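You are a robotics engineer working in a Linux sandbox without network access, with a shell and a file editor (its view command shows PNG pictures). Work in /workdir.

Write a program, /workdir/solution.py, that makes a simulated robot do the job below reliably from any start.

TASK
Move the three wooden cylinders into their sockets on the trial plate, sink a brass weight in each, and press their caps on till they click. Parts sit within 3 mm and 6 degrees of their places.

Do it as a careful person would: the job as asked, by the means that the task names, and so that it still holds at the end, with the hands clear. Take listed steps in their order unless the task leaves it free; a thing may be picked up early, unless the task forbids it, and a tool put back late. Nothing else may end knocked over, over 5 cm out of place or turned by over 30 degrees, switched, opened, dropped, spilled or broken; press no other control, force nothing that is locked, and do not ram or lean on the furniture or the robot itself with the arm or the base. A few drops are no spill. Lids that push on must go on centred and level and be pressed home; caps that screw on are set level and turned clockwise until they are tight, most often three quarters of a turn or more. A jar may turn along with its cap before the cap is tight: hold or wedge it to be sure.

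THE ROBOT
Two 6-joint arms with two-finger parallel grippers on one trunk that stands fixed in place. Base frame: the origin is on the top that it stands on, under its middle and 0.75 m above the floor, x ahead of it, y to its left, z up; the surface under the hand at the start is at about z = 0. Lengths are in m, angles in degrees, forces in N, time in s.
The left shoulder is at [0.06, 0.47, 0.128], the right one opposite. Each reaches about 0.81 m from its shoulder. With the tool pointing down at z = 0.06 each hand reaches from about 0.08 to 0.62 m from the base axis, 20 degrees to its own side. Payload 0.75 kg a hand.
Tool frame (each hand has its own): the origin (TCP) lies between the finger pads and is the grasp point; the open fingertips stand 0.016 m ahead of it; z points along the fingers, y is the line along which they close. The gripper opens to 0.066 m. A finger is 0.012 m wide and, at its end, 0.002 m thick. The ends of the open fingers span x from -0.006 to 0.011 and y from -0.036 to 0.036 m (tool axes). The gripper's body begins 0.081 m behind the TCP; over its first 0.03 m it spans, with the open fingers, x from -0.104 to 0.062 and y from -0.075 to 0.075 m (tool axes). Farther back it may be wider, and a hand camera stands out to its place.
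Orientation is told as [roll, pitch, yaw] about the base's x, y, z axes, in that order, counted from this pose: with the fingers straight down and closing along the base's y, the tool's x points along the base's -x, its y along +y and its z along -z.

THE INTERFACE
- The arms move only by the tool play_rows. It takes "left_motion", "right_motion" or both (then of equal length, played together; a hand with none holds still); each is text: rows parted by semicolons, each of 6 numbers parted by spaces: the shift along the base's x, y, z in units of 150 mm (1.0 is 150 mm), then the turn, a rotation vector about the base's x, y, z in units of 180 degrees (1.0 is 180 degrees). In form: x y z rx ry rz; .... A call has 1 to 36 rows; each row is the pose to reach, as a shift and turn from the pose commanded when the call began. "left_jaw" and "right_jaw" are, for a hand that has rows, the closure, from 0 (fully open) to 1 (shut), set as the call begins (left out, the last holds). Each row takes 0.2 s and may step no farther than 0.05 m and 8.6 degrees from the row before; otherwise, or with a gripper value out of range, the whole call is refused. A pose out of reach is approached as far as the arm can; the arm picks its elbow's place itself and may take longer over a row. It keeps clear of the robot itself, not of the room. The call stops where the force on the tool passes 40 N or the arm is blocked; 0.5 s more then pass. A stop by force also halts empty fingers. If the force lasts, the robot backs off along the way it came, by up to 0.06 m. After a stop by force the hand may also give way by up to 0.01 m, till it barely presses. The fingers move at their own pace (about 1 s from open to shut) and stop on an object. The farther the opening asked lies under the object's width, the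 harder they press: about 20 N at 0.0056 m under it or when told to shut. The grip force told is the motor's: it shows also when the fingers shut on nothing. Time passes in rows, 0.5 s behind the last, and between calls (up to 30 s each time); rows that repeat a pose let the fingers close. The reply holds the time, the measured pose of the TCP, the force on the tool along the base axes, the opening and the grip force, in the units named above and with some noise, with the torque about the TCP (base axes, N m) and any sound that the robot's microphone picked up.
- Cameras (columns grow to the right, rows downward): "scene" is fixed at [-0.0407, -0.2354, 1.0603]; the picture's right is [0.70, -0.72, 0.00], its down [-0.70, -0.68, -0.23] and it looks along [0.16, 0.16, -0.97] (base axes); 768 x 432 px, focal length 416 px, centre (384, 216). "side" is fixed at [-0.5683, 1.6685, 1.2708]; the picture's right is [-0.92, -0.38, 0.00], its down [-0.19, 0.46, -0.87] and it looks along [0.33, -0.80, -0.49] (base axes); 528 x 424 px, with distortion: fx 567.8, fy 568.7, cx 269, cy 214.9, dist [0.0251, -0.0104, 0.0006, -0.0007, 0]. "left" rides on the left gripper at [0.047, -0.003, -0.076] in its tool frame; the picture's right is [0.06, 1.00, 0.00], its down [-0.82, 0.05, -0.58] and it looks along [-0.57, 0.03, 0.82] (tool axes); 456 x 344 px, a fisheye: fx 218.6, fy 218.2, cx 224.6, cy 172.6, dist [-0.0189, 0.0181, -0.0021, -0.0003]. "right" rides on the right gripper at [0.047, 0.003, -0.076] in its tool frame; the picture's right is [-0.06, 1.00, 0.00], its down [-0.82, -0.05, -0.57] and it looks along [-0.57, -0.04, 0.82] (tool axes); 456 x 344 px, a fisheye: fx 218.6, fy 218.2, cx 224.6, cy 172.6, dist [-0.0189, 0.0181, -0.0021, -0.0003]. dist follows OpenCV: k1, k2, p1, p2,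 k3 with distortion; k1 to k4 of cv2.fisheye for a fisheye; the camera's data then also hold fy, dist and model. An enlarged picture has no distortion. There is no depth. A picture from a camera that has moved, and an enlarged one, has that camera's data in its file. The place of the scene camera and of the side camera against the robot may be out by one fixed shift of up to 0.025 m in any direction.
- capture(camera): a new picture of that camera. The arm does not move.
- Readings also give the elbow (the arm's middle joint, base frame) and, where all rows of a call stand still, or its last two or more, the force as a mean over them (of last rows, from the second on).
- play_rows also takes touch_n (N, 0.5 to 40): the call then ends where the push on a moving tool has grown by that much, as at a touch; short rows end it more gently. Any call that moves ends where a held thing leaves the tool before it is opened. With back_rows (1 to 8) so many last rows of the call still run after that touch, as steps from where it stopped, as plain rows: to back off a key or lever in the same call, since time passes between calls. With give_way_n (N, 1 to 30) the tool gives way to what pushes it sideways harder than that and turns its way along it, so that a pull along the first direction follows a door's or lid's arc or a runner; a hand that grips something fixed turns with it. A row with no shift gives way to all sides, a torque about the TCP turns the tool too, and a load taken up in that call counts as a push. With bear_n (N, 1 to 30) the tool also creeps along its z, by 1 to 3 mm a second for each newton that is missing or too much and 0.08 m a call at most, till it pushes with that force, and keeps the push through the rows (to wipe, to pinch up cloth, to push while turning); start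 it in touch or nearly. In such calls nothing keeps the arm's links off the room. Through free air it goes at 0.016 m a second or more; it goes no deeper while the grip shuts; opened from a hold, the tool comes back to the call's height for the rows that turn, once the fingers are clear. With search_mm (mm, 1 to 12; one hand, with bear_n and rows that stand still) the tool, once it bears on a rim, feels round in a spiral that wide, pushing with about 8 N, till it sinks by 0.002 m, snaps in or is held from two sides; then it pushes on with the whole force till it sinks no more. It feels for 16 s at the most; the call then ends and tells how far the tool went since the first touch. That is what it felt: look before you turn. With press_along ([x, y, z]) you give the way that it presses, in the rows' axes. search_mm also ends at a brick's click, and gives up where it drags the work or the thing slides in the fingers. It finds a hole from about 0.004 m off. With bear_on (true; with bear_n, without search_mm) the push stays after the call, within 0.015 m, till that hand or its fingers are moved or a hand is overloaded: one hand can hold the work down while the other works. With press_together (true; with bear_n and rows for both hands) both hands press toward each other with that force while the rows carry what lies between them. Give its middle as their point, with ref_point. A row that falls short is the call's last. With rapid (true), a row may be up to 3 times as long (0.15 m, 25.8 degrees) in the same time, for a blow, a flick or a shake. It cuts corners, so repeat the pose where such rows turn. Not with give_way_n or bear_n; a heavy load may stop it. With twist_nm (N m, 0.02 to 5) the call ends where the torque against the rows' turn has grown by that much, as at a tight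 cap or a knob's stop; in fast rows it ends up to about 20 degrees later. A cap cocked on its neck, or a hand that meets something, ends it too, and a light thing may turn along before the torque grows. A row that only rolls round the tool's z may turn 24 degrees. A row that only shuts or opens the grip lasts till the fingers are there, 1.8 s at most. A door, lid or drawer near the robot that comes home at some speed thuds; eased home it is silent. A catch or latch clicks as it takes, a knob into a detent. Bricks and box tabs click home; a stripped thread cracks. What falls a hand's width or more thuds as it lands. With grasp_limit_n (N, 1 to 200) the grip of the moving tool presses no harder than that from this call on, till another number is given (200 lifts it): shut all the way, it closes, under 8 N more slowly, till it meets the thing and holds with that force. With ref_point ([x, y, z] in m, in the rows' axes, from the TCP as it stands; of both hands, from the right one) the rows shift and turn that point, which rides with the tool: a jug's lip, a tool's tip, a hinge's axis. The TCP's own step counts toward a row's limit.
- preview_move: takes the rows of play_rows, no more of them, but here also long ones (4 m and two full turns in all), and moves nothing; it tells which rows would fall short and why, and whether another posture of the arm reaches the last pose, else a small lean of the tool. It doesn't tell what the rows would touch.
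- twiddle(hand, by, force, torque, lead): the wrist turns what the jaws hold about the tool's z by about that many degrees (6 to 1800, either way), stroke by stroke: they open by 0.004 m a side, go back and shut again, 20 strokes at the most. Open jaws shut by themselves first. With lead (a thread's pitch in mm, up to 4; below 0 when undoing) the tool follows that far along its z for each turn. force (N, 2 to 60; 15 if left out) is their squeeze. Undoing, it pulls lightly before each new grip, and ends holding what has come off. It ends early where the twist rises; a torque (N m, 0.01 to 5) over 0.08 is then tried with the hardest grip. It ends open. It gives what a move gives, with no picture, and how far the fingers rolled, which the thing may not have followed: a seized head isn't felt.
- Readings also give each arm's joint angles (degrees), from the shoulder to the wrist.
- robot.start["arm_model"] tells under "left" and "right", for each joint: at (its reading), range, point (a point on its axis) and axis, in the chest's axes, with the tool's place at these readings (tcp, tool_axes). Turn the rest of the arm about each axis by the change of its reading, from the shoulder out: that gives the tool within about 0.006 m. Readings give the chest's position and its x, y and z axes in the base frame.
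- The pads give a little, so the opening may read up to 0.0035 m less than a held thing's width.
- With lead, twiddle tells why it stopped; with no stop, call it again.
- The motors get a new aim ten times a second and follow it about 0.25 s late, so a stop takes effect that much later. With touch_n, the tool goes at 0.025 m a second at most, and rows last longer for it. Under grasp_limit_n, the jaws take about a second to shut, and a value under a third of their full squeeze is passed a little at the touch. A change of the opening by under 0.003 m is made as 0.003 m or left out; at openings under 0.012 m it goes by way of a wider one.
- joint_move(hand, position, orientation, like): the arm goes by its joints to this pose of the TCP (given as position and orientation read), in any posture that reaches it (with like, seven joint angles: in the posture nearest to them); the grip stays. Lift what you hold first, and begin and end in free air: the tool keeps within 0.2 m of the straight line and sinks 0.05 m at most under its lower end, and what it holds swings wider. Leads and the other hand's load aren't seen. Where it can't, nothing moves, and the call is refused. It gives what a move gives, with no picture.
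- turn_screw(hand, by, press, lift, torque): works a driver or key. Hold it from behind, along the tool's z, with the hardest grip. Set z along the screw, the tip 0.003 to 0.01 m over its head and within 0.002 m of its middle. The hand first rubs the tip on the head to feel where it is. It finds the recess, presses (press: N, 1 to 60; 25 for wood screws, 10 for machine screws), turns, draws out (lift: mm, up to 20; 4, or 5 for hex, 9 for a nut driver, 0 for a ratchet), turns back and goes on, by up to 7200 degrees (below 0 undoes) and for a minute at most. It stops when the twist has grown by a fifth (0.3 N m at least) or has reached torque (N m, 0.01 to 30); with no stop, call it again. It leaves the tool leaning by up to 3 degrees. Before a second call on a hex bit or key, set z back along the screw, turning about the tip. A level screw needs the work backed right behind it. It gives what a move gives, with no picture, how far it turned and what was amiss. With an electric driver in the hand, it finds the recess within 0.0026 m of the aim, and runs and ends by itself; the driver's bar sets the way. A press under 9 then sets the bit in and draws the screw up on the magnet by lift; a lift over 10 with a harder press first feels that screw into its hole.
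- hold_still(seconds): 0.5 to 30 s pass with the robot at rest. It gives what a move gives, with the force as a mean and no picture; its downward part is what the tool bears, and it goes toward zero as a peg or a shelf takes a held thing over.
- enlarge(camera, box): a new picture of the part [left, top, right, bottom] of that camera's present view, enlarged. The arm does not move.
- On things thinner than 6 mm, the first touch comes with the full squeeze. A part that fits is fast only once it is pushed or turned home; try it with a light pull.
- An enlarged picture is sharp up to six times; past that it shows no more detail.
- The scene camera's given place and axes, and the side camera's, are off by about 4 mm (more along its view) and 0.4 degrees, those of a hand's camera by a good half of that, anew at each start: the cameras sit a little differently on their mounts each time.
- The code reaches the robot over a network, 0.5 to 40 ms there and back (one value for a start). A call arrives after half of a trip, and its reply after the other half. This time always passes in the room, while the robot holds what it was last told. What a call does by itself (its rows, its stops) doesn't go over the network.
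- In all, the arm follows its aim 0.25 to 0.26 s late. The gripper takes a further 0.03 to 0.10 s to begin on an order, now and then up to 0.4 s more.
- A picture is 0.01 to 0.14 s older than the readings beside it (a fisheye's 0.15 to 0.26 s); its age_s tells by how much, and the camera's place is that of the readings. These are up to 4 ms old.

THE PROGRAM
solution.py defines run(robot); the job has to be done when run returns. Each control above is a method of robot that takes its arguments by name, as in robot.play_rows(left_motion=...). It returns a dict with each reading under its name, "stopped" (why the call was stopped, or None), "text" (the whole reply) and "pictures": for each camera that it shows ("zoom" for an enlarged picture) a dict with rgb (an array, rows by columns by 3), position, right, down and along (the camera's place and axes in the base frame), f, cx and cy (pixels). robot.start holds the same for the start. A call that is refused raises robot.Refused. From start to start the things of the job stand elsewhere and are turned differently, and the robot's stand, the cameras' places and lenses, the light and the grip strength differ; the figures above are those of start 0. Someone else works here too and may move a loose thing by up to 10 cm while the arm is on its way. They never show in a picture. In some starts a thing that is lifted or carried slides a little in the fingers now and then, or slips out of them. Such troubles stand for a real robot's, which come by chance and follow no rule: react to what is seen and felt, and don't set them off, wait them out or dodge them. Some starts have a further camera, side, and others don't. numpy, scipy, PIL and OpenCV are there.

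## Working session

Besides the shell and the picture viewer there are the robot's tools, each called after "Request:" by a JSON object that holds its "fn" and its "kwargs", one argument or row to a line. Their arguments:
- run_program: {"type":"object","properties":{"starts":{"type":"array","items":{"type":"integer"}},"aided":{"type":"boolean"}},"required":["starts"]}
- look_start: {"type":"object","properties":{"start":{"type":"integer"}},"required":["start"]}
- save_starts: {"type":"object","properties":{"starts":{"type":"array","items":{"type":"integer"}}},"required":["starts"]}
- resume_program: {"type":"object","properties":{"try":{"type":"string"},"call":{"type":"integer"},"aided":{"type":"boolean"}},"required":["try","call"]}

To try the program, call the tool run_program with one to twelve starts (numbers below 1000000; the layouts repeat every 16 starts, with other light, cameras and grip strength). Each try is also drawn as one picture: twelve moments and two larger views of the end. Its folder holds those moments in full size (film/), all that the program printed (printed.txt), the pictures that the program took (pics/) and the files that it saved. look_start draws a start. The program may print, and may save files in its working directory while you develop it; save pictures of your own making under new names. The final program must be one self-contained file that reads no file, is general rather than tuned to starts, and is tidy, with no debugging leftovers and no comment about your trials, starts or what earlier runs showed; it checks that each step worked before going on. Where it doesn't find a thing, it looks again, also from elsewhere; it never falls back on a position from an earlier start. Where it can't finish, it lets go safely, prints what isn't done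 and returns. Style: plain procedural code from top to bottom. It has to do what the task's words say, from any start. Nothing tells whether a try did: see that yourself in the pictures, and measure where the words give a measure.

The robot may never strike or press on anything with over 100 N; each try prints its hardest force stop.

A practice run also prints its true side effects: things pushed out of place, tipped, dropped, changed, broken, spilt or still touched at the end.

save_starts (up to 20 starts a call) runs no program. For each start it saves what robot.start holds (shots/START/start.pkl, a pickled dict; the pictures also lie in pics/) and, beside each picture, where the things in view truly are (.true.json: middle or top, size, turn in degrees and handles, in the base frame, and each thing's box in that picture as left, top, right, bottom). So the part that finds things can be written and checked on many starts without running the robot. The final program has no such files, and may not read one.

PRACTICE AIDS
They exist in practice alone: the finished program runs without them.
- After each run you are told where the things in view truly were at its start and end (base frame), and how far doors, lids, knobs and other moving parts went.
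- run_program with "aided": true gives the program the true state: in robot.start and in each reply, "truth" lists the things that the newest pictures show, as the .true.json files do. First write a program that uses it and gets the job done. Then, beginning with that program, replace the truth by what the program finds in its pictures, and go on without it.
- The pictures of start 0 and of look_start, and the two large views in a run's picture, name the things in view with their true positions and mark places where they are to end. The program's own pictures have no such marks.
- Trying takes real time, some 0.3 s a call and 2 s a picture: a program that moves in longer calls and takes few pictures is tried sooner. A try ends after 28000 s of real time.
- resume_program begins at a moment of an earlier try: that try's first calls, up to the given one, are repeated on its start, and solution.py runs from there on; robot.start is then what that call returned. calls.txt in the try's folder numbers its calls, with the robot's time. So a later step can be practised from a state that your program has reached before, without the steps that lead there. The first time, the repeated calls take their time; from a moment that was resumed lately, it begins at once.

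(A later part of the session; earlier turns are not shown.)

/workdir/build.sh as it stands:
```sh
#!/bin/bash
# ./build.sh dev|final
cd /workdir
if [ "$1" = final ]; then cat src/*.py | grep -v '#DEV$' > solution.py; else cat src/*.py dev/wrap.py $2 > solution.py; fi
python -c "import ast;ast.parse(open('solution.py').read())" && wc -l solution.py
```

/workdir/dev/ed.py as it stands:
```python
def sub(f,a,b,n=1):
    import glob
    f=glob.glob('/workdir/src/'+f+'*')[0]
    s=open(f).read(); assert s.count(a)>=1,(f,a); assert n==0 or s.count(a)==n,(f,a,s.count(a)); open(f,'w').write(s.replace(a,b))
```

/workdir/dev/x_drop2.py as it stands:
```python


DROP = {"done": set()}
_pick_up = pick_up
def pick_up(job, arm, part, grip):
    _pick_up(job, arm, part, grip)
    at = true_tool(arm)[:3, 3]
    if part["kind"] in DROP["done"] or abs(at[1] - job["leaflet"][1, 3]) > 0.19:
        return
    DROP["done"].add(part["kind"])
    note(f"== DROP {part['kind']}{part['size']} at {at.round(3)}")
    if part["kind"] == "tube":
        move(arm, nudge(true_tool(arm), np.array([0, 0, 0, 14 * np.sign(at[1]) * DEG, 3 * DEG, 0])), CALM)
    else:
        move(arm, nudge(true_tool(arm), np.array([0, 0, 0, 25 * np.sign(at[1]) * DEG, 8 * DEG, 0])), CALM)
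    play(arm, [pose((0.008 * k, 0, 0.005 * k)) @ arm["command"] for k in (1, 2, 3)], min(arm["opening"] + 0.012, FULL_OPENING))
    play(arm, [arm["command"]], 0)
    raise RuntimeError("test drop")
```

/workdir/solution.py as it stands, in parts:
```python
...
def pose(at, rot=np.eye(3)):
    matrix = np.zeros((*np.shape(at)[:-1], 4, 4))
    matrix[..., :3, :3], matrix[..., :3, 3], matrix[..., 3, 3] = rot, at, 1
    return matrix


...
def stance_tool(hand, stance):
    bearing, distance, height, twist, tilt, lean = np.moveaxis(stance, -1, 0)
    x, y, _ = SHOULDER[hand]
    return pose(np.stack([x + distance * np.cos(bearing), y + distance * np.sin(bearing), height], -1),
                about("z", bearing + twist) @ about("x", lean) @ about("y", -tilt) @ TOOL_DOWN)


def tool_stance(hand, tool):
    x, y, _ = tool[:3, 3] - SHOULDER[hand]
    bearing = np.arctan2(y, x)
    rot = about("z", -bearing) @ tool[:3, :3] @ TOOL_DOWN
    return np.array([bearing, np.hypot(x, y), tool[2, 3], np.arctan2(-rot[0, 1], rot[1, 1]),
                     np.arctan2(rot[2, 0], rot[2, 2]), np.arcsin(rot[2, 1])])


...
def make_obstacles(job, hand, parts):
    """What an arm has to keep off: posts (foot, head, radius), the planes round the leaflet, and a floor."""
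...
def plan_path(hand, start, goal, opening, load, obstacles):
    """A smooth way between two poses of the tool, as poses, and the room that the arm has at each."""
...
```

```bash
cd /workdir && cat src/80_job*
```

```text
# ---------------------------------------------------------------- handling the parts

TIP = np.array([0.003, 0.0, 0.016])
HIGH_HOVER, LOW_HOVER, LOWEST_HOLD = 0.011, 0.005, 0.011
PUSH_STEP, HARDEST_PUSH = 5, 28

# The job is given up after so many troubles without a part getting home; a failed search counts as several.
MOST_TROUBLES, FAILED_SEARCH = 10, 5


def pick_up(job, arm, part, grip):
    """Take a part in this grip and lift it."""
    name = name_of(part["kind"], part["size"])
    seated = at_seat(job, part)
    _, spin = best_hold(arm["hand"], part, part["pose"], grip, obstacles_round(job, arm["hand"], part, seated), seated)
    lift = lift_of(part, part["pose"], grip, seated)
    goal, arm["grip"] = holding_tool(part["pose"], grip, spin), grip
    approach = unit(UP - goal[2, 1] * goal[:3, 1])
    set_opening(arm, wide_opening(part, grip))
    travel(job, arm, raised(goal, lift))
    heights = [lift - HEADROOM + HIGH_HOVER + (TIP - PAD)[2], max(LOWEST_HOLD - middle_of(part)[2], 0)]
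    height = None
    for attempt in range(8):
        look(job, arm)
        if part["seen"]["support"] < (SURE if height is None else 0.4):
            raise RuntimeError(f"the {name} is not where it was")
        part["pose"] = part["seen"]["pose"]
        goal = holding_tool(part["pose"], grip, spin)
        off = gap(true_tool(arm), pose((height or 0) * approach) @ goal)
        note(f"  pick off {(off / np.repeat([MM, DEG], 3)).round(1)}")  #DEV
        if height is None or max(np.hypot(*off[:2]), abs(off[2])) < (3 + attempt / 2) * MM:
            if not heights:
                break
            height = heights.pop(0)
        settle(arm, pose(height * approach) @ goal, 3 * MM)
    else:
        raise RuntimeError(f"the hand does not get to the {name}")
    trim(arm, PAD, carry(goal, PAD), 0.7 * MM)
    grip = np.linalg.inv(true_tool(arm)) @ part["pose"]
    set_opening(arm, 0)
    note(f"  opening {arm['opening']} for {2 * part['radius']}")  #DEV
    if not -0.004 < arm["opening"] - width_in(part, grip) < 0.002:
        raise RuntimeError(f"the fingers have not closed on the {name}")
    arm.update(held=part, grip=grip, source=None if seated else part["pose"], clicked=False)
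    move(arm, raised(true_tool(arm), lift), CALM)
    look(job, arm)


def sight_seat(job, arm, detail):
    """Look again, and give the place of the held part's seat as seen."""
    part = arm["held"]
    host = host_of(job, part)
    mouth = seat_place(part, host) + MOUTH[part["kind"]] * UP
    look(job, arm, surround(mouth, part["radius"] + 0.014, -0.015, 0.06) if detail else None)
    if host["seen"]["support"] < 0.4:
        raise RuntimeError(f"the seat of the {name_of(part['kind'], part['size'])} does not show")
    return seat_place(part, host["seen"])


def hover(job, arm, spin, place, height):
    """Hold the part upright with its foot this high over its seat's place, and give that place as last seen."""
    for attempt in range(6):
        settle(arm, holding_tool(pose(place + height * UP), arm["grip"], spin), 2.5 * MM)
        trim(arm, arm["grip"][:3, 3], place, 1.5 * MM)
        place = sight_seat(job, arm, True)
        held = true_tool(arm) @ arm["grip"]
        off, lean = held[:3, 3] - place - height * UP, np.hypot(*held[:2, 2])
        note(f"  hover {height * 1e3:.0f} off {(off * 1e3).round(1)} lean {lean / DEG:.1f}")  #DEV
        worst = max(np.hypot(*off[:2]) / (3 * MM), abs(off[2]) / (4 * MM), lean / (2 * DEG))
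        if arm["clicked"] or worst < 1 + attempt / 8:
            return place
    raise RuntimeError(f"the {arm['hand']} hand does not come to rest over its place")


def enter(job, arm, spin, place):
    """Bring the held part's foot through the mouth of its seat, and give the seat's place as last seen."""
    kind = arm["held"]["kind"]
    for aside in (np.zeros(3), np.zeros(3), *(1.5 * MM * circle(4))):
        place = hover(job, arm, spin, place, MOUTH[kind] + LOW_HOVER)
        foot = arm["grip"][:3, 3]
        trim(arm, foot, place + aside, 0.5 * MM)
        entered = lower(arm, (carry(true_tool(arm), foot) - place)[2] - MOUTH[kind] + 4 * MM)
        note(f"  lower {entered} {((carry(true_tool(arm), foot) - place - MOUTH[kind] * UP) * 1e3).round(1)}")  #DEV
        if entered or arm["clicked"]:
            return place
    raise RuntimeError(f"the {name_of(kind, arm['held']['size'])} does not go into its seat")


def press(arm, local, place):
    """Push a point, given in tool axes, down over a place, harder step by step and one step past the cap's click."""
    lowest = carry(true_tool(arm), local)[2] - 8 * MM
    for _ in range(8):
        clicked = arm["clicked"]
        give = -PUSH_STEP * joint_slopes(arm, pose(local))[2] / JOINT_STIFFNESS
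        step_joints(arm, give + 0.7 * wrist_change(arm, local, place)[0], 2)
        note(f"  push {arm['push']}: {((carry(true_tool(arm), local) - place) * 1e3).round(1)} lead {(lead(arm) / DEG).round(1)}")  #DEV
        if clicked or arm["push"] > HARDEST_PUSH or carry(true_tool(arm), local)[2] < lowest:
            break


def carry_over(job, arm, frame, seated):
    """Carry the held part to a height over the pose frame, and give the spin that the hand has there."""
    hand, part = arm["hand"], arm["held"]
    _, spin = best_hold(hand, part, frame, arm["grip"], obstacles_round(job, hand, part, seated), seated)
    travel(job, arm, raised(holding_tool(frame, arm["grip"], spin), lift_of(part, frame, arm["grip"], seated)))
    return spin


def put_on_table(job, arm, frame):
    """Bring the held part to rest on the table at the pose frame."""
    spin = carry_over(job, arm, frame, False)
    for height in (HEADROOM, HIGH_HOVER, LOW_HOVER):
        look(job, arm)
        settle(arm, raised(holding_tool(frame, arm["grip"], spin), height), 4 * MM)
    lower(arm, LOW_HOVER + 0.015)


def put_in_seat(job, arm):
    """Bring the held part into its seat: a tube to the bottom, a weight as far as the fingers go, a cap home."""
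    part, kind = arm["held"], arm["held"]["kind"]
    spin = carry_over(job, arm, pose(seat_place(part, host_of(job, part))), True)
    place = hover(job, arm, spin, sight_seat(job, arm, False), GATE[kind] + HIGH_HOVER)
    place = enter(job, arm, spin, place)
    foot = arm["grip"][:3, 3]
    under_fingers = (TIP - foot) @ arm["grip"][:3, 2] - 3 * MM
    height = max(MOUTH[kind] - under_fingers, 0) if kind == "weight" else 2 * MM
    move(arm, holding_tool(pose(place + height * UP), arm["grip"], spin), GENTLE, True)
    trim(arm, foot, place, 2 * MM)
    note(f"  down {((carry(true_tool(arm), foot) - place) * 1e3).round(1)} for {height * 1e3:.0f}")  #DEV
    if kind != "weight":
        lower(arm, 0.012)
    if kind == "cap":
        press(arm, foot, place)


def set_down(job, arm, relay):
    """Leave the held part on the table at the pose relay, or without one in its seat."""
    if relay is None:
        put_in_seat(job, arm)
    else:
        put_on_table(job, arm, relay)
    step_joints(arm, -lead(arm), 2)
    let_go(job, arm, arm["held"])


def press_from_above(arm, cap):
    """Press a cap that lies on its cylinder with the shut fingertips."""
    start, top = true_tool(arm), carry(cap["seen"]["pose"], cap["height"] * UP)
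    set_opening(arm, 0)
    settle(arm, pose(top + 0.012 * UP - start[:3, :3] @ TIP, start[:3, :3]), 3 * MM)
    trim(arm, TIP, top, 1 * MM)
    lower(arm, 0.02)
    press(arm, TIP, top)
    step_joints(arm, -lead(arm), 2)
    move(arm, start, CALM)


def resting_pose(job, part):
    """The pose that a part is expected to come to when it is let go."""
    if at_seat(job, part):
        return pose(seat_place(part, host_of(job, part)))
    rot = part["pose"][:3, :3]
    axis = unit(rot[:, 2] * ([1, 1, 0] if is_lying(part["pose"]) else UP))
    middle = middle_of(part) * [1, 1, 0] + UP * (part["radius"] if is_lying(part["pose"]) else part["height"] / 2)
    middle[2] += PLATE_TOP * (off_plate(job["plate"], middle) < 0)
    return pose(middle - axis * part["height"] / 2, swing(rot[:, 2], axis) @ rot)


def find_perched(job, view, camera, part):
    """The fit of a part that has come to rest on the rim of its seat, or None."""
    seat, others = seat_place(part, host_of(job, part)), all_but(job, part["kind"], part["size"])
    trials = [dict(part, pose=pose(seat + aside + (GATE[part["kind"]] - depth) * UP))
              for aside in (0, *(0.008 * circle(6))) for depth in (0, 0.012)]
    for trial in trials:
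        fit([view], camera, [trial, *others], {0: spread(4, 4, 5, 1)}, REACHES)
    best = max(trials, key=lambda trial: trial["support"] * (trial["shown"] > 30))
    note(f"  perched {best['support']:.2f} {((best['pose'][:3, 3] - seat) * 1e3).round(1)}")  #DEV
    return best if best["support"] > 0.7 else None


def let_go(job, arm, part):
    """Open the fingers, rise, and see whether the part is home or rests under the hand; else it counts as lost."""
    if arm["held"]:
        part["pose"] = resting_pose(job, dict(part, pose=true_tool(arm) @ arm["grip"]))
    arm["held"], seated = None, at_seat(job, part)
    set_opening(arm, wide_opening(part, arm["grip"]))
    top = middle_of(part) + UP * (part["radius"] if is_lying(part["pose"]) else part["height"] / 2)
    move(arm, raised(true_tool(arm), max(top[2] + HEADROOM - carry(true_tool(arm), TIP)[2], 0)), CALM)
    detail = surround(top, 0.04, -0.04, 0.01) if seated else None
    view = look(job, arm, detail)
    if seated and part["kind"] == "cap" and not arm["clicked"] and is_home(job, part, 5 * MM):
        press_from_above(arm, part)
        set_opening(arm, wide_opening(part, arm["grip"]))
        look(job, arm, detail)
    note(f"  left: seated {seated} support {part['seen']['support']:.2f} home {is_home(job, part, 3 * MM)} clicked {arm['clicked']}")  #DEV
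    if is_home(job, part, 3 * MM):
        part.update(placed=True, clicked=arm["clicked"], pose=resting_pose(job, part))
        job["troubles"] = 0
        return
    camera, found = true_tool(arm) @ arm["mount"], part["seen"] if part["seen"]["support"] > 0.7 else None
    if seated:
        found = find_perched(job, view, camera, part)
    elif not found or (part["kind"], part["size"]) in job["lost"]:
        found = identify(job, view, camera, part["kind"], [part["size"]], middle_of(part) * [1, 1, 0]) or found
    if found:
        part["pose"] = found["pose"]
    else:
        forget(job, part)
        look_round(job, arm)


def is_home(job, part, near):
    """Whether the last look showed the part this near to its seat."""
    off = part["seen"]["pose"][:3, 3] - seat_place(part, host_of(job, part)["seen"])
    return part["seen"]["support"] > SURE and np.linalg.norm(off) < near


def recover(job, way):
    """After a trouble on a way: put the part back if it is still held, and get the hand clear of it."""
    arm, part = job["arms"][way["hand"]], way["part"]
    slipped = arm["held"] and arm["opening"] < part["radius"]
    if not slipped:
        part["failed"] = [*part.get("failed", ()), (way["hand"], way["grip"])]
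    if arm["held"] and not slipped and not arm["clicked"]:
        move(arm, raised(true_tool(arm), HEADROOM), CALM)
        set_down(job, arm, arm["source"])
    elif part is find_part(job, part["kind"], part["size"]):
        let_go(job, arm, part)


def carry_next(job, kind):
    """Move one loose part of this kind, the easiest to get at, to its seat or to where it can get there from."""
    if not unplaced(job, kind):
        return
    survey(job)
    search(job, [kind])
    ways = [choose_way(job, part) for part in job["parts"] if part["kind"] == kind and "placed" not in part]
    if not ways:
        job.update(disproved=[], troubles=job["troubles"] + FAILED_SEARCH)
        raise RuntimeError(f"the {name_of(*missing_parts(job, [kind])[0])} is nowhere to be seen")
    way = max(ways, key=lambda way: way["merit"] - 2 * MM * way["part"]["size"])
    part = way["part"]
    note(f"== {name_of(kind, part['size'])} {way['hand']} tilt {np.arctan2(-way['grip'][0, 2], -way['grip'][2, 2]) / DEG:.0f} room {way['room'] * 1e3:.0f} from {middle_of(part).round(3)} {way['pose'][:3, 2].round(1)} relay {None if way['relay'] is None else (way['relay'][:3, 3].round(3), way['relay'][:3, 2].round(1))}")  #DEV
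    if way["room"] < LEAST_ROOM:
        forget(job, part)
        raise RuntimeError(f"the {name_of(kind, part['size'])} is out of reach")
    arm = use_arm(job, way["hand"])
    job["busy"], part["pose"] = way, way["pose"]
    pick_up(job, arm, part, way["grip"])
    survey(job)
    set_down(job, arm, way["relay"])
    job["busy"] = None


# ---------------------------------------------------------------- the job


def unplaced(job, kind):
    return [size for size in range(3) if "placed" not in (find_part(job, kind, size) or {})]


def persist(job, step, *arguments):
    """Do a step of the job; after a trouble, clear that up and begin the step anew."""
    while True:
        try:
            if job["busy"]:
                recover(job, job["busy"])
                job["busy"] = None
            return step(job, *arguments)
        except (RuntimeError, job["robot"].Refused) as trouble:
            print(f"Trouble: {trouble}")
            note(f"TROUBLE {trouble}")  #DEV
            job["troubles"] += 1
            if job["troubles"] > MOST_TROUBLES:
                raise


def clear_hand(job, arm):
    """Park an arm; what it still holds is first lowered until it rests, and let go."""
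    if arm["held"]:
        while lower(arm, 0.02):
            pass
        step_joints(arm, -lead(arm), 2)
        let_go(job, arm, arm["held"])
    park(job, arm)


def report(job):
    undone = [f"the {name_of(kind, size)} is not in its place" for kind in RADIUS for size in unplaced(job, kind)]
    undone += [f"the {name_of('cap', part['size'])} has not clicked" for part in job["parts"]
               if part["kind"] == "cap" and "placed" in part and not part["clicked"]]
    if undone:
        print("Not done: " + "; ".join(undone))
    else:
        print("All three cylinders are in their sockets, weighted and capped.")


def run(robot):
    arms = {hand: make_arm(robot, hand) for hand in HANDS}
    job = {"robot": robot, "arms": arms, "parts": [], "lost": set(), "disproved": [], "busy": None, "troubles": 0}
    with suppress(RuntimeError, robot.Refused):
        for hand in HANDS:
            persist(job, withdraw, hand)
        persist(job, map_table)
        for hand in HANDS:
            persist(job, get_bearings, hand)
        persist(job, search, RADIUS)
        note_map(job)  #DEV
        for kind in RADIUS:
            while unplaced(job, kind):
                persist(job, carry_next, kind)
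    job["busy"] = None
    for arm in arms.values() if "plate" in job else ():
        with suppress(RuntimeError, robot.Refused):
            persist(job, clear_hand, arm)
    report(job)
```

```bash
cd /workdir/dev && python - <<'E'
from ed import sub
sub('60', "(0, 0, lift, 0, 0))", "(0, 0, lift, 0, 0, 0))")
E
cd /workdir && ./build.sh dev dev/x_drop2.py && python - <<'E'
import sys; sys.path.insert(0,'.')
import numpy as np, importlib.util
spec=importlib.util.spec_from_file_location('s','solution.py'); s=importlib.util.module_from_spec(spec); spec.loader.exec_module(s)
rng=np.random.default_rng(0)
for k in range(5):
    st=np.array([rng.uniform(-1,1),0.3,0.2,rng.uniform(-2,2),rng.uniform(-.8,.8),rng.uniform(-.8,.8)])
    t=s.stance_tool('left',st); print(np.abs(s.tool_stance('left',t)-st).max())
job={'plate':{'pose':s.pose((0.33,0,0))},'leaflet':s.pose((0.5,0,0))}
ob=s.make_obstacles(job,'left',[])
tools,room=s.plan_path('left',s.stance_tool('left',s.PARKED),s.stance_tool('left',np.array([-1,0.45,0.1,0.3,0.3,0.3])),0.066,(),ob)
print(room.min(), tools.shape)
E
```

```text
1903 solution.py
1.1102230246251565e-16
1.1102230246251565e-16
9.71445146547012e-17
2.220446049250313e-16
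5.551115123125783e-17
0.05000789359211922 (80, 4, 4)
```

Request:
{"fn": "run_program", "kwargs": {
  "starts": [306,312,305,307,310,315],
  "aided": true
}}

```text
start 306: the program ran to its end; ended at 799 s after 701 calls; force stops 0; side effects: none; picture: runs/024_start306/film.png
truly, at the start (base frame, m): tall wooden cylinder middle [0.189, -0.136, 0.09], turned 24.0 degrees; large brass weight middle [0.405, 0.346, 0.026], turned -65.0 degrees; medium wooden cylinder middle [0.05, 0.189, 0.075], turned 143.0 degrees; medium brass weight middle [0.01, -0.325, 0.026], turned 33.0 degrees; short wooden cylinder middle [0.163, 0.298, 0.06], turned -142.0 degrees; small brass weight middle [0.326, -0.365, 0.026], turned -106.0 degrees; large cylinder cap middle [0.132, -0.003, 0.016], turned -21.0 degrees; medium cylinder cap middle [0.314, 0.271, 0.016], turned -92.0 degrees; small cylinder cap middle [0.322, -0.239, 0.016], turned -178.0 degrees; leaflet middle [0.486, -0.014, 0.133], turned -96.0 degrees
truly, at the end (base frame, m): tall wooden cylinder middle [0.266, 0.125, 0.098], turned 18.0 degrees; medium wooden cylinder middle [0.266, 0.029, 0.083], turned 171.0 degrees; medium brass weight middle [0.265, 0.03, 0.146], turned 114.0 degrees; short wooden cylinder middle [0.265, -0.064, 0.068], turned 167.0 degrees; small brass weight middle [0.265, -0.064, 0.116], turned -63.0 degrees; large cylinder cap middle [0.266, 0.125, 0.19], turned 157.0 degrees; medium cylinder cap middle [0.266, 0.029, 0.16], turned -119.0 degrees; small cylinder cap middle [0.265, -0.064, 0.13], turned -167.0 degrees; notebook middle [0.555, 0.53, 0.007], turned -84.0 degrees
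Trouble: test drop
Trouble: stopped in row 7 (left hand): the held thing left the tool; the commanded pose is now the measured one
Trouble: test drop
Trouble: the large cap is not where it was
All three cylinders are in their sockets, weighted and capped.
END real 1387 cpu 119 MB 221

start 312: the program ran to its end; ended at 834 s after 738 calls; force stops 0; side effects: none; picture: runs/024_start312/film.png
truly, at the start (base frame, m): tall wooden cylinder middle [0.378, -0.023, 0.09], turned -143.0 degrees; large brass weight middle [0.457, 0.315, 0.026], turned -101.0 degrees; medium wooden cylinder middle [0.302, 0.305, 0.075], turned 93.0 degrees; medium brass weight middle [0.389, -0.198, 0.026], turned -79.0 degrees; short wooden cylinder middle [0.166, 0.315, 0.06], turned 20.0 degrees; small brass weight middle [0.332, -0.199, 0.026], turned -155.0 degrees; large cylinder cap middle [0.285, -0.373, 0.016], turned -150.0 degrees; medium cylinder cap middle [0.174, 0.14, 0.016], turned -82.0 degrees; small cylinder cap middle [0.092, -0.296, 0.016], turned -173.0 degrees; leaflet middle [0.556, 0.011, 0.133], turned -90.0 degrees
truly, at the end (base frame, m): tall wooden cylinder middle [0.265, 0.125, 0.098], turned -93.0 degrees; large brass weight middle [0.265, 0.125, 0.176], turned -138.0 degrees; medium wooden cylinder middle [0.265, 0.03, 0.083], turned 64.0 degrees; medium brass weight middle [0.266, 0.03, 0.146], turned -53.0 degrees; short wooden cylinder middle [0.265, -0.065, 0.068], turned -20.0 degrees; small brass weight middle [0.265, -0.065, 0.116], turned -115.0 degrees; large cylinder cap middle [0.265, 0.125, 0.19], turned -170.0 degrees; medium cylinder cap middle [0.265, 0.03, 0.16], turned -75.0 degrees; small cylinder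 cap middle [0.265, -0.065, 0.13], turned 53.0 degrees; notebook middle [0.555, 0.53, 0.007], turned -84.0 degrees
Trouble: test drop
Trouble: the large cap is not where it was
Trouble: test drop
All three cylinders are in their sockets, weighted and capped.
END real 1407 cpu 90 MB 221

start 305: the program ran to its end; ended at 976 s after 921 calls; force stops 0; side effects: none; picture: runs/024_start305/film.png
truly, at the start (base frame, m): tall wooden cylinder middle [0.3, -0.245, 0.09], turned 148.0 degrees; large brass weight middle [0.292, 0.081, 0.026], turned 106.0 degrees; medium wooden cylinder middle [0.225, 0.258, 0.075], turned -36.0 degrees; medium brass weight middle [0.384, -0.284, 0.026], turned 19.0 degrees; short wooden cylinder middle [0.356, 0.311, 0.06], turned -57.0 degrees; small brass weight middle [0.071, -0.188, 0.026], turned -111.0 degrees; large cylinder cap middle [0.15, -0.283, 0.016], turned -159.0 degrees; medium cylinder cap middle [-0.015, 0.199, 0.016], turned 78.0 degrees; small cylinder cap middle [0.006, -0.15, 0.016], turned 34.0 degrees; leaflet middle [0.506, -0.003, 0.133], turned -88.0 degrees; notebook middle [0.505, 0.48, 0.007], turned -84.0 degrees
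truly, at the end (base frame, m): tall wooden cylinder middle [0.216, 0.075, 0.098], turned -132.0 degrees; large brass weight middle [0.215, 0.074, 0.176], turned -148.0 degrees; medium wooden cylinder middle [0.215, -0.021, 0.083], turned -55.0 degrees; medium brass weight middle [0.214, -0.021, 0.146], turned 89.0 degrees; short wooden cylinder middle [0.216, -0.114, 0.068], turned -95.0 degrees; small brass weight middle [0.216, -0.114, 0.116], turned -76.0 degrees; large cylinder cap middle [0.216, 0.075, 0.19], turned 172.0 degrees; medium cylinder cap middle [0.215, -0.021, 0.16], turned 112.0 degrees; small cylinder cap middle [0.216, -0.114, 0.13], turned -154.0 degrees; notebook middle [0.505, 0.48, 0.007], turned -84.0 degrees; sticky notes middle [0.545, -0.52, 0.005], turned -102.0 degrees; oil can middle [0.545, 0.721, 0.093], turned -75.0 degrees
Trouble: test drop
Trouble: test drop
Trouble: the large weight is not where it was
Trouble: test drop
All three cylinders are in their sockets, weighted and capped.
END real 1797 cpu 171 MB 221

start 307: the program ran to its end; ended at 747 s after 723 calls; force stops 0; side effects: none; picture: runs/024_start307/film.png
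truly, at the start (base frame, m): tall wooden cylinder middle [0.323, -0.375, 0.09], turned 158.0 degrees; large brass weight middle [0.201, 0.29, 0.026], turned 10.0 degrees; medium wooden cylinder middle [0.409, -0.071, 0.075], turned 19.0 degrees; medium brass weight middle [0.425, -0.203, 0.026], turned -148.0 degrees; short wooden cylinder middle [0.426, 0.282, 0.06], turned 92.0 degrees; small brass weight middle [0.435, -0.158, 0.026], turned 21.0 degrees; large cylinder cap middle [0.108, -0.281, 0.016], turned -22.0 degrees; medium cylinder cap middle [0.341, 0.253, 0.016], turned 145.0 degrees; small cylinder cap middle [0.189, -0.347, 0.016], turned 79.0 degrees; notebook middle [0.605, 0.48, 0.007], turned -84.0 degrees; oil can middle [0.645, 0.72, 0.093], turned -75.0 degrees; leaflet middle [0.567, -0.1, 0.133], turned -88.0 degrees
truly, at the end (base frame, m): tall wooden cylinder middle [0.315, 0.075, 0.098], turned -119.0 degrees; large brass weight middle [0.315, 0.074, 0.176], turned 2.0 degrees; medium wooden cylinder middle [0.315, -0.021, 0.083], turned 31.0 degrees; medium brass weight middle [0.315, -0.021, 0.146], turned -154.0 degrees; short wooden cylinder middle [0.316, -0.115, 0.068], turned 14.0 degrees; small brass weight middle [0.315, -0.115, 0.116], turned 137.0 degrees; large cylinder cap middle [0.315, 0.075, 0.19], turned 20.0 degrees; medium cylinder cap middle [0.315, -0.021, 0.16], turned 121.0 degrees; small cylinder cap middle [0.316, -0.115, 0.13], turned 64.0 degrees
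Trouble: test drop
Trouble: test drop
Trouble: the large cap is not where it was
Trouble: test drop
All three cylinders are in their sockets, weighted and capped.
END real 1262 cpu 63 MB 221

start 310: the program ran to its end; ended at 890 s after 824 calls; force stops 0; side effects: none; picture: runs/024_start310/film.png
truly, at the start (base frame, m): tall wooden cylinder middle [0.132, -0.021, 0.09], turned -130.0 degrees; large brass weight middle [0.418, 0.042, 0.026], turned 149.0 degrees; medium wooden cylinder middle [0.405, 0.166, 0.075], turned 179.0 degrees; medium brass weight middle [0.158, -0.306, 0.026], turned -130.0 degrees; short wooden cylinder middle [0.068, 0.121, 0.06], turned 158.0 degrees; small brass weight middle [0.336, -0.219, 0.026], turned -109.0 degrees; large cylinder cap middle [0.438, -0.171, 0.016], turned -25.0 degrees; medium cylinder cap middle [0.287, 0.341, 0.016], turned -135.0 degrees; small cylinder cap middle [0.342, -0.482, 0.016], turned -36.0 degrees; leaflet middle [0.6, -0.006, 0.133], turned -91.0 degrees
truly, at the end (base frame, m): tall wooden cylinder middle [0.315, 0.074, 0.098], turned -102.0 degrees; large brass weight middle [0.314, 0.075, 0.176], turned -148.0 degrees; medium wooden cylinder middle [0.315, -0.02, 0.083], turned -72.0 degrees; medium brass weight middle [0.315, -0.02, 0.146], turned 150.0 degrees; short wooden cylinder middle [0.316, -0.114, 0.068], turned 122.0 degrees; small brass weight middle [0.316, -0.115, 0.116], turned -109.0 degrees; large cylinder cap middle [0.315, 0.074, 0.19], turned 69.0 degrees; medium cylinder cap middle [0.315, -0.02, 0.16], turned -166.0 degrees; small cylinder cap middle [0.316, -0.114, 0.13], turned 21.0 degrees
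Trouble: test drop
Trouble: stopped in row 11 (left hand): the held thing left the tool; the commanded pose is now the measured one
Trouble: test drop
Trouble: test drop
All three cylinders are in their sockets, weighted and capped.
END real 1606 cpu 123 MB 221

start 315: the program ran to its end; ended at 974 s after 908 calls; force stops 0; side effects: none; picture: runs/024_start315/film.png
truly, at the start (base frame, m): tall wooden cylinder middle [0.175, -0.183, 0.09], turned -30.0 degrees; large brass weight middle [0.229, 0.141, 0.026], turned 137.0 degrees; medium wooden cylinder middle [0.315, 0.131, 0.075], turned -14.0 degrees; medium brass weight middle [0.265, -0.233, 0.026], turned 125.0 degrees; short wooden cylinder middle [0.278, 0.205, 0.06], turned 155.0 degrees; small brass weight middle [0.405, -0.449, 0.026], turned -21.0 degrees; large cylinder cap middle [0.239, -0.311, 0.016], turned -64.0 degrees; medium cylinder cap middle [0.108, -0.011, 0.016], turned 143.0 degrees; small cylinder cap middle [0.355, -0.33, 0.016], turned 91.0 degrees; leaflet middle [0.52, -0.112, 0.133], turned -90.0 degrees; sticky notes middle [0.595, -0.57, 0.005], turned -102.0 degrees
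truly, at the end (base frame, m): tall wooden cylinder middle [0.265, 0.026, 0.098], turned -31.0 degrees; large brass weight middle [0.265, 0.026, 0.176], turned 94.0 degrees; medium wooden cylinder middle [0.266, -0.069, 0.083], turned -53.0 degrees; medium brass weight middle [0.265, -0.069, 0.146], turned -22.0 degrees; short wooden cylinder middle [0.265, -0.164, 0.068], turned 103.0 degrees; small brass weight middle [0.266, -0.165, 0.116], turned 31.0 degrees; large cylinder cap middle [0.265, 0.026, 0.19], turned -32.0 degrees; medium cylinder cap middle [0.266, -0.069, 0.16], turned 151.0 degrees; small cylinder cap middle [0.265, -0.164, 0.13], turned 121.0 degrees; notebook middle [0.555, 0.43, 0.007], turned -84.0 degrees
Trouble: test drop
Trouble: test drop
Trouble: test drop
All three cylinders are in their sockets, weighted and capped.
END real 1736 cpu 145 MB 221
```

View /workdir/runs/024_start306/film.png

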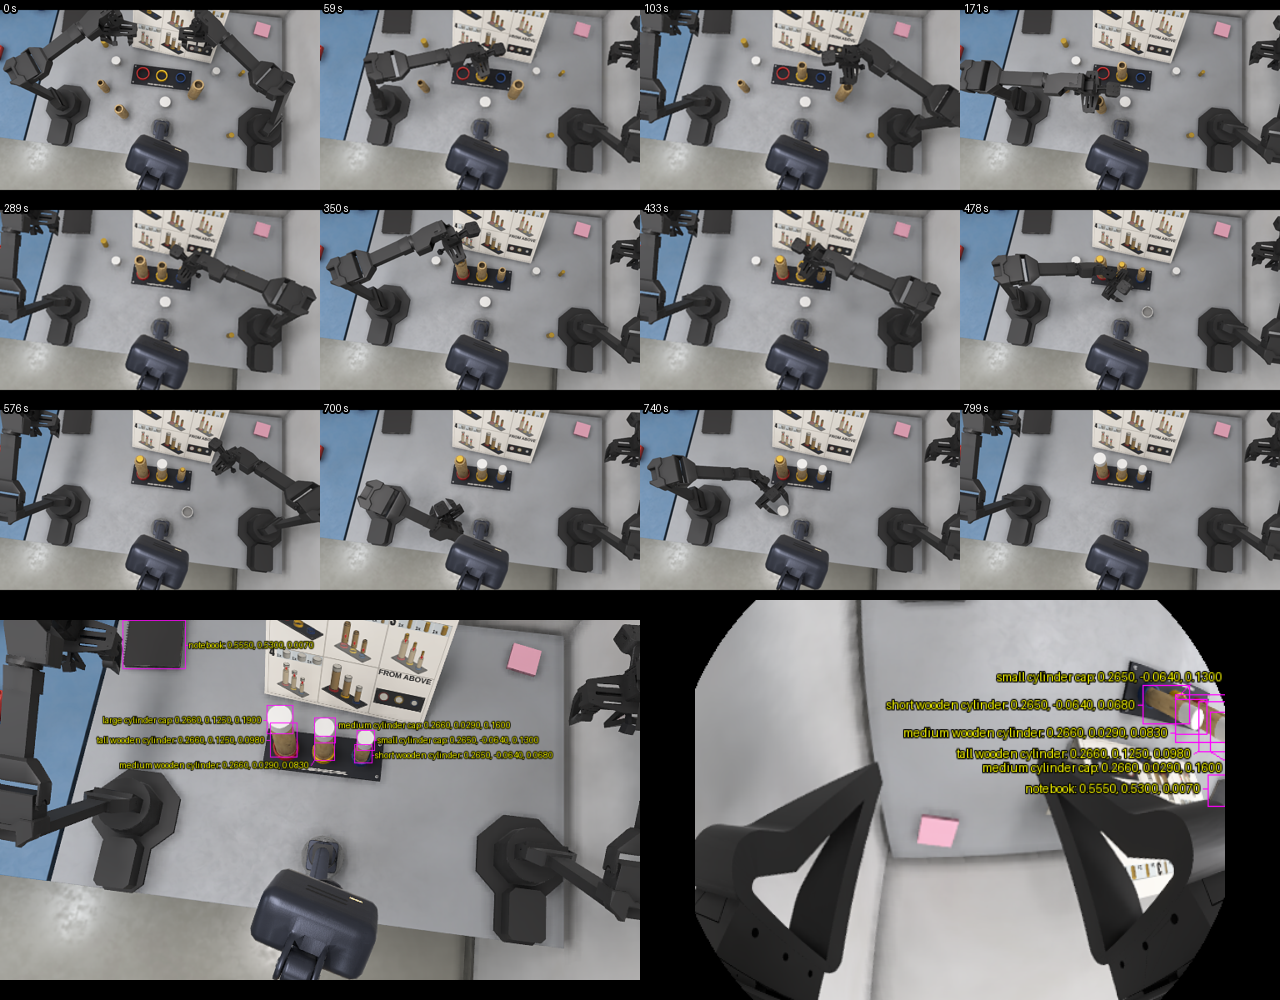

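```bash
cd /workdir && grep -E "==|TROUBLE|left:|map " runs/024_start306/notes.txt | cut -c1-200; cat src/20_models* 
```

```text
[20 21s] map t1[3. 3.] t0[6. 5.] t2[3. 5.] w2[8. 4.] w1[7. 3.] w0[2. 6.] c2[8. 5.] c0[5. 4.] c1[3. 5.] missing []
[21 21s] == medium cylinder left tilt 10 room 30 from [0.053 0.192 0.075] [-0.  0.  1.] relay None
[68 73s]   left: seated True support 0.89 home True clicked False
[69 73s] == large cylinder right tilt 25 room 29 from [ 0.195 -0.131  0.09 ] [-0.  0.  1.] relay (array([0.09, 0.11, 0.  ]), array([0., 0., 1.]))
[84 96s] == DROP tube0 at [ 0.196 -0.133  0.224]
[87 101s] TROUBLE test drop
[91 105s]   left: seated False support 0.04 home False clicked False
[93 105s] == large cylinder right tilt 25 room 29 from [ 0.19  -0.169  0.09 ] [-0. -0.  1.] relay (array([0.09, 0.11, 0.  ]), array([0., 0., 1.]))
[128 144s]   left: seated False support 0.96 home False clicked False
[129 144s] == large cylinder left tilt 10 room 30 from [0.09 0.11 0.09] [-0. -0.  1.] relay None
[143 167s] TROUBLE stopped in row 7 (left hand): the held thing left the tool; the commanded pose is now the measured one
[147 171s]   left: seated False support 1.00 home False clicked False
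[148 171s] == large cylinder left tilt 10 room 30 from [0.091 0.112 0.09 ] [-0.  0.  1.] relay None
[193 214s]   left: seated True support 0.97 home True clicked False
[194 214s] == small cylinder left tilt 10 room 30 from [0.166 0.303 0.06 ] [-0.  0.  1.] relay (array([0.09, 0.1 , 0.  ]), array([0., 0., 1.]))
[229 252s]   left: seated False support 1.00 home False clicked False
[230 252s] == small cylinder right tilt 20 room 30 from [0.091 0.101 0.06 ] [-0.  0.  1.] relay None
[278 305s]   left: seated True support 0.98 home True clicked False
[279 305s] == large weight left tilt 10 room 30 from [0.407 0.352 0.026] [0. 0. 1.] relay None
[321 350s]   left: seated True support 0.88 home True clicked False
[322 350s] == small weight right tilt 10 room 30 from [ 0.334 -0.361  0.026] [0. 0. 1.] relay None
[364 393s]   left: seated True support 0.87 home True clicked False
[365 393s] == medium weight right tilt 30 room 18 from [ 0.017 -0.322  0.025] [-0.  0.  1.] relay None
[407 437s]   left: seated True support 0.86 home True clicked False
[408 437s] == large cap left tilt 10 room 29 from [0.137 0.001 0.016] [-0.  0.  1.] relay None
[424 460s] == DROP cap0 at [ 0.136 -0.     0.078]
[427 466s] TROUBLE test drop
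[431 470s]   left: seated False support 0.03 home False clicked False
[448 470s] == medium cap left tilt 10 room 30 from [0.317 0.276 0.016] [-0.  0.  1.] relay None
[496 538s]   left: seated True support 0.86 home True clicked True
[497 538s] == small cap right tilt 10 room 30 from [ 0.33  -0.234  0.016] [-0.  0.  1.] relay None
[550 606s]   left: seated True support 0.96 home True clicked True
[551 606s] == large cap right tilt -130 room 25 from [ 0.102 -0.111  0.016] [ 0. -0. -1.] relay (array([ 0.15 , -0.106,  0.026]), array([0., 1., 0.]))
[562 633s] TROUBLE the large cap is not where it was
[566 637s]   left: seated False support 1.00 home False clicked True
[568 637s] == large cap left tilt 150 room 22 from [ 0.1   -0.116  0.016] [-0. -0. -1.] relay (array([0.066, 0.192, 0.026]), array([0.9, 0.5, 0. ]))
[603 699s]   left: seated False support 0.99 home False clicked False
[605 699s] == large cap left tilt 50 room 27 from [0.082 0.205 0.027] [0.8 0.6 0. ] relay (array([0.08, 0.1 , 0.  ]), array([0., 0., 1.]))
[637 739s]   left: seated False support 0.94 home False clicked False
[639 739s] == large cap left tilt 10 room 30 from [0.078 0.1   0.016] [-0.  0.  1.] relay None
[700 796s]   left: seated True support 0.88 home True clicked True
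# ---------------------------------------------------------------- models of the things

# Every face of a model, with the material that it shows.
FACES = {"table": "grey", "wood": "wood", "shoulder": "wood", "rim": "wood", "bore": "wood",
         "brass": "brass", "crown": "brass", "skirt": "grey", "lid": "grey", "hollow": "grey", "paper": "grey",
         "plate": "black", "finger": "black", "knuckle": "black", "red": "red", "yellow": "yellow", "blue": "blue"}
CHAMFERED = ("rim", "crown", "lid")
FILM = 1e-5
SHADE_OF_GRIPPER = 0.17


def ring(face, inner, outer, low, high, y=0.0):
    return {"face": face, "inner": inner, "outer": outer, "low": low, "high": high, "centre": np.array([0, y, 0])}


def block(face, first, second):
    """The solid between two rectangles, each given as x from, x to, y from, y to, z."""
    corners = np.array([(x, y, z) for x0, x1, y0, y1, z in (first, second)
                        for x, y in ((x0, y0), (x1, y0), (x1, y1), (x0, y1))])
    return {"face": face, "corners": corners, "planes": np.unique(ConvexHull(corners).equations.round(9), axis=0)}


def make_part(kind, size, frame):
    r, h = RADIUS[kind][size], HEIGHT[kind][size]
    if kind == "tube":
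        bore, neck, shoulder, floor = RADIUS["weight"][size] + BORE_PLAY, r - NECK_STEP, h - NECK_HEIGHT, h - BORE_DEPTH
        solids = [ring("wood", 0, r - CHAMFER, 0, CHAMFER), ring("wood", bore, r, CHAMFER, shoulder),
                  ring("shoulder", neck, r, shoulder, shoulder + FILM), ring("wood", bore, neck, shoulder, h - CHAMFER),
                  ring("rim", bore + CHAMFER, neck - CHAMFER, h, h + FILM),
                  ring("bore", bore - FILM, bore + CHAMFER, floor, h), ring("bore", 0, bore, floor - MM, floor)]
    elif kind == "weight":
        solids = [ring("brass", 0, r - CHAMFER, 0, h), ring("brass", 0, r, CHAMFER, h - CHAMFER),
                  ring("crown", 0, r - CHAMFER, h, h + FILM)]
    else:
        hollow, roof = r - CAP_WALL, h - CAP_WALL
        solids = [ring("skirt", 0, r - CHAMFER, roof, h), ring("skirt", hollow, r, 0, h - CHAMFER),
                  ring("lid", 0, r - CHAMFER, h, h + FILM), ring("lid", hollow, r, -FILM, 0),
                  ring("hollow", hollow - FILM, hollow, 0, roof), ring("hollow", 0, hollow, roof - FILM, roof)]
    return {"kind": kind, "size": size, "radius": r, "height": h, "pose": frame, "solids": solids}


def make_plate(frame):
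    outline = (PLATE_BACK, PLATE_FRONT, -PLATE_HALF, PLATE_HALF)
    solids = [block("plate", (*outline, 0), (*outline, PLATE_TOP))]
    for size, colour in enumerate(SOCKET_COLOURS):
        inner, y = RADIUS["tube"][size] + SOCKET_PLAY, (1 - size) * SOCKET_PITCH
        lip = SOCKET_TOP - SOCKET_CHAMFER
        solids += [ring(colour, inner, inner + SOCKET_WALL, PLATE_TOP, lip, y),
                   ring(colour, inner + SOCKET_CHAMFER, inner + SOCKET_WALL, lip, SOCKET_TOP, y)]
    return {"kind": "plate", "pose": frame, "solids": solids}


def make_fingers(frame, opening):
    solids = []
    for side in (-1, 1):
        sections = [(x0, x1, side * (opening / 2 + y0), side * (opening / 2 + y1), z) for x0, x1, y0, y1, z in
                    (FINGER_TIP, FINGER_ROOT, (0.0, 0.03, 0.005, 0.036, -0.04), (-0.06, 0.032, 0.005, 0.036, -0.08))]
        solids += [block("finger", *sections[:2]), block("knuckle", *sections[2:])]
    return {"kind": "fingers", "pose": frame, "solids": solids, "in_hand": True}


def make_post(foot, head, radius):
    axis = np.subtract(head, foot)
    height = np.linalg.norm(axis)
    return {"kind": "post", "radius": radius, "height": height, "pose": pose(foot, swing(UP, unit(axis + 1e-9))),
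            "solids": [ring("knuckle", 0, radius, 0, height)]}


def hit(solid, eye, rays):
    """How far each ray runs from the eye until it meets the solid (all in the solid's axes)."""
    with np.errstate(divide="ignore", invalid="ignore"):
        if "planes" in solid:
            slope = solid["planes"][:, :3] @ rays.T
            run = -(solid["planes"] @ np.r_[eye, 1])[:, None] / slope
            enter, leave = np.where(slope < 0, run, -np.inf).max(0), np.where(slope > 0, run, np.inf).min(0)
        else:
            eye = eye - solid["centre"]
            flat = rays[:, 0] ** 2 + rays[:, 1] ** 2
            nearest = -(rays[:, :2] @ eye[:2]) / flat
            miss = eye[:2] @ eye[:2] - nearest ** 2 * flat
            outer, inner = (np.sqrt((solid[key] ** 2 - miss) / flat) for key in ("outer", "inner"))
            low, high = ((solid[key] - eye[2]) / rays[:, 2] for key in ("low", "high"))
            enter = np.maximum(nearest - outer, np.minimum(low, high))
            leave = np.minimum(nearest + outer, np.maximum(low, high))
            enter = np.where(abs(enter - nearest) < inner, nearest + inner, enter)
        return np.where((enter < leave) & (enter > 0), enter, np.inf)


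def cast(things, eye, rays):
    """For each ray, the distance to what it meets first, and that thing's number and face."""
    depth, owner, face = np.full(len(rays), 9.0), np.full(len(rays), -1), np.full(len(rays), "table", "U8")
    for number, thing in enumerate(things):
        rot = thing["pose"][:3, :3]
        local_eye, local_rays = (eye - thing["pose"][:3, 3]) @ rot, rays @ rot
        near = np.arange(len(rays))
        if "radius" in thing:
            middle = UP * thing["height"] / 2 - local_eye
            reach = thing["radius"] ** 2 + thing["height"] ** 2 / 4
            near = near[middle @ middle - (local_rays @ middle) ** 2 < 1.01 * reach]
        for solid in thing["solids"]:
            run = hit(solid, local_eye, local_rays[near])
            first = run < depth[near]
            depth[near[first]], owner[near[first]], face[near[first]] = run[first], number, solid["face"]
    return depth, owner, face


def contour(solid, eye, spacing):
    """Points and tangents along every curve of a solid that may show as an edge."""
    lines, curves = [], []
    if "planes" in solid:
        c = solid["corners"]
        for i in range(4):
            lines += [(c[i], c[(i + 1) % 4]), (c[i + 4], c[(i + 1) % 4 + 4]), (c[i], c[i + 4])]
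    else:
        centre, levels = solid["centre"], {round(solid["low"], 4), round(solid["high"], 4)}
        for radius in {solid["inner"], solid["outer"]} - {0}:
            for z in levels:
                count = int(np.clip(2 * np.pi * radius / spacing / np.linalg.norm(centre + z * UP - eye), 12, 90))
                a = np.arange(count) * 2 * np.pi / count
                curves.append((centre + np.c_[radius * np.cos(a), radius * np.sin(a), np.full(count, z)],
                               np.c_[-np.sin(a), np.cos(a), np.zeros(count)]))
        x, y = (eye - centre)[:2]
        if np.hypot(x, y) > solid["outer"]:
            for a in np.arctan2(y, x) + np.array([-1, 1]) * np.arccos(solid["outer"] / np.hypot(x, y)):
                foot = centre + solid["outer"] * np.array([np.cos(a), np.sin(a), 0])
                lines.append((foot + solid["low"] * UP, foot + solid["high"] * UP))
    for a, b in lines:
        count = int(min(np.linalg.norm(unit(a - eye) - unit(b - eye)) / spacing, 40))
        share = (np.arange(count)[:, None] + 0.5) * np.linalg.norm(a - eye)
        share /= share + (np.arange(count, 0, -1)[:, None] - 0.5) * np.linalg.norm(b - eye)
        curves.append((a + share * (b - a), np.tile(unit(b - a), (count, 1))))
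    return curves


def expected_edges(things, wanted, eye, spacing):
    """The visible edges of the wanted things, as points with normals that lead off the face."""
    points, tangents, owner, face = [], [], [], []
    for number in wanted:
        frame = things[number]["pose"]
        for solid in things[number]["solids"]:
            if solid["face"] not in ("bore", "hollow", "knuckle"):
                for p, t in contour(solid, (eye - frame[:3, 3]) @ frame[:3, :3], spacing):
                    points.append(carry(frame, p))
                    tangents.append(t @ frame[:3, :3].T)
                    owner += [number] * len(p)
                    face += [solid["face"]] * len(p)
    points, owner, face = np.vstack(points), np.array(owner), np.array(face)
    normals = unit(np.cross(np.vstack(tangents), points - eye))
    rays = unit(np.vstack([points - 1e-4 * normals, points + 1e-4 * normals]) - eye)
    depth, met, met_face = (a.reshape(2, -1) for a in cast(things, eye, rays))
    on = (met == owner) & (met_face == face)
    beyond = np.where(on[0], met_face[1], met_face[0])
    keep = (on[0] != on[1]) & (np.where(on[0], depth[1], depth[0]) > np.linalg.norm(points - eye, axis=1) - MM)
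    keep &= ~(np.isin(beyond, (*CHAMFERED, "shoulder", "knuckle")) & (met[0] == met[1]))
    keep &= ~(np.isin(face, ("brass", "skirt")) & (beyond == "finger"))
    keep &= ~(np.isin(face, ("plate", "finger")) & ~np.isin(beyond, ("table", "paper")))
    edges = {"point": points, "normal": np.where(on[0, :, None], normals, -normals), "owner": owner, "face": face,
             "beyond": beyond, "shaded": np.linalg.norm(points - eye, axis=1) < SHADE_OF_GRIPPER}
    return some(edges, keep)


def some(edges, rows):
    return {key: value[rows] for key, value in edges.items()}
```

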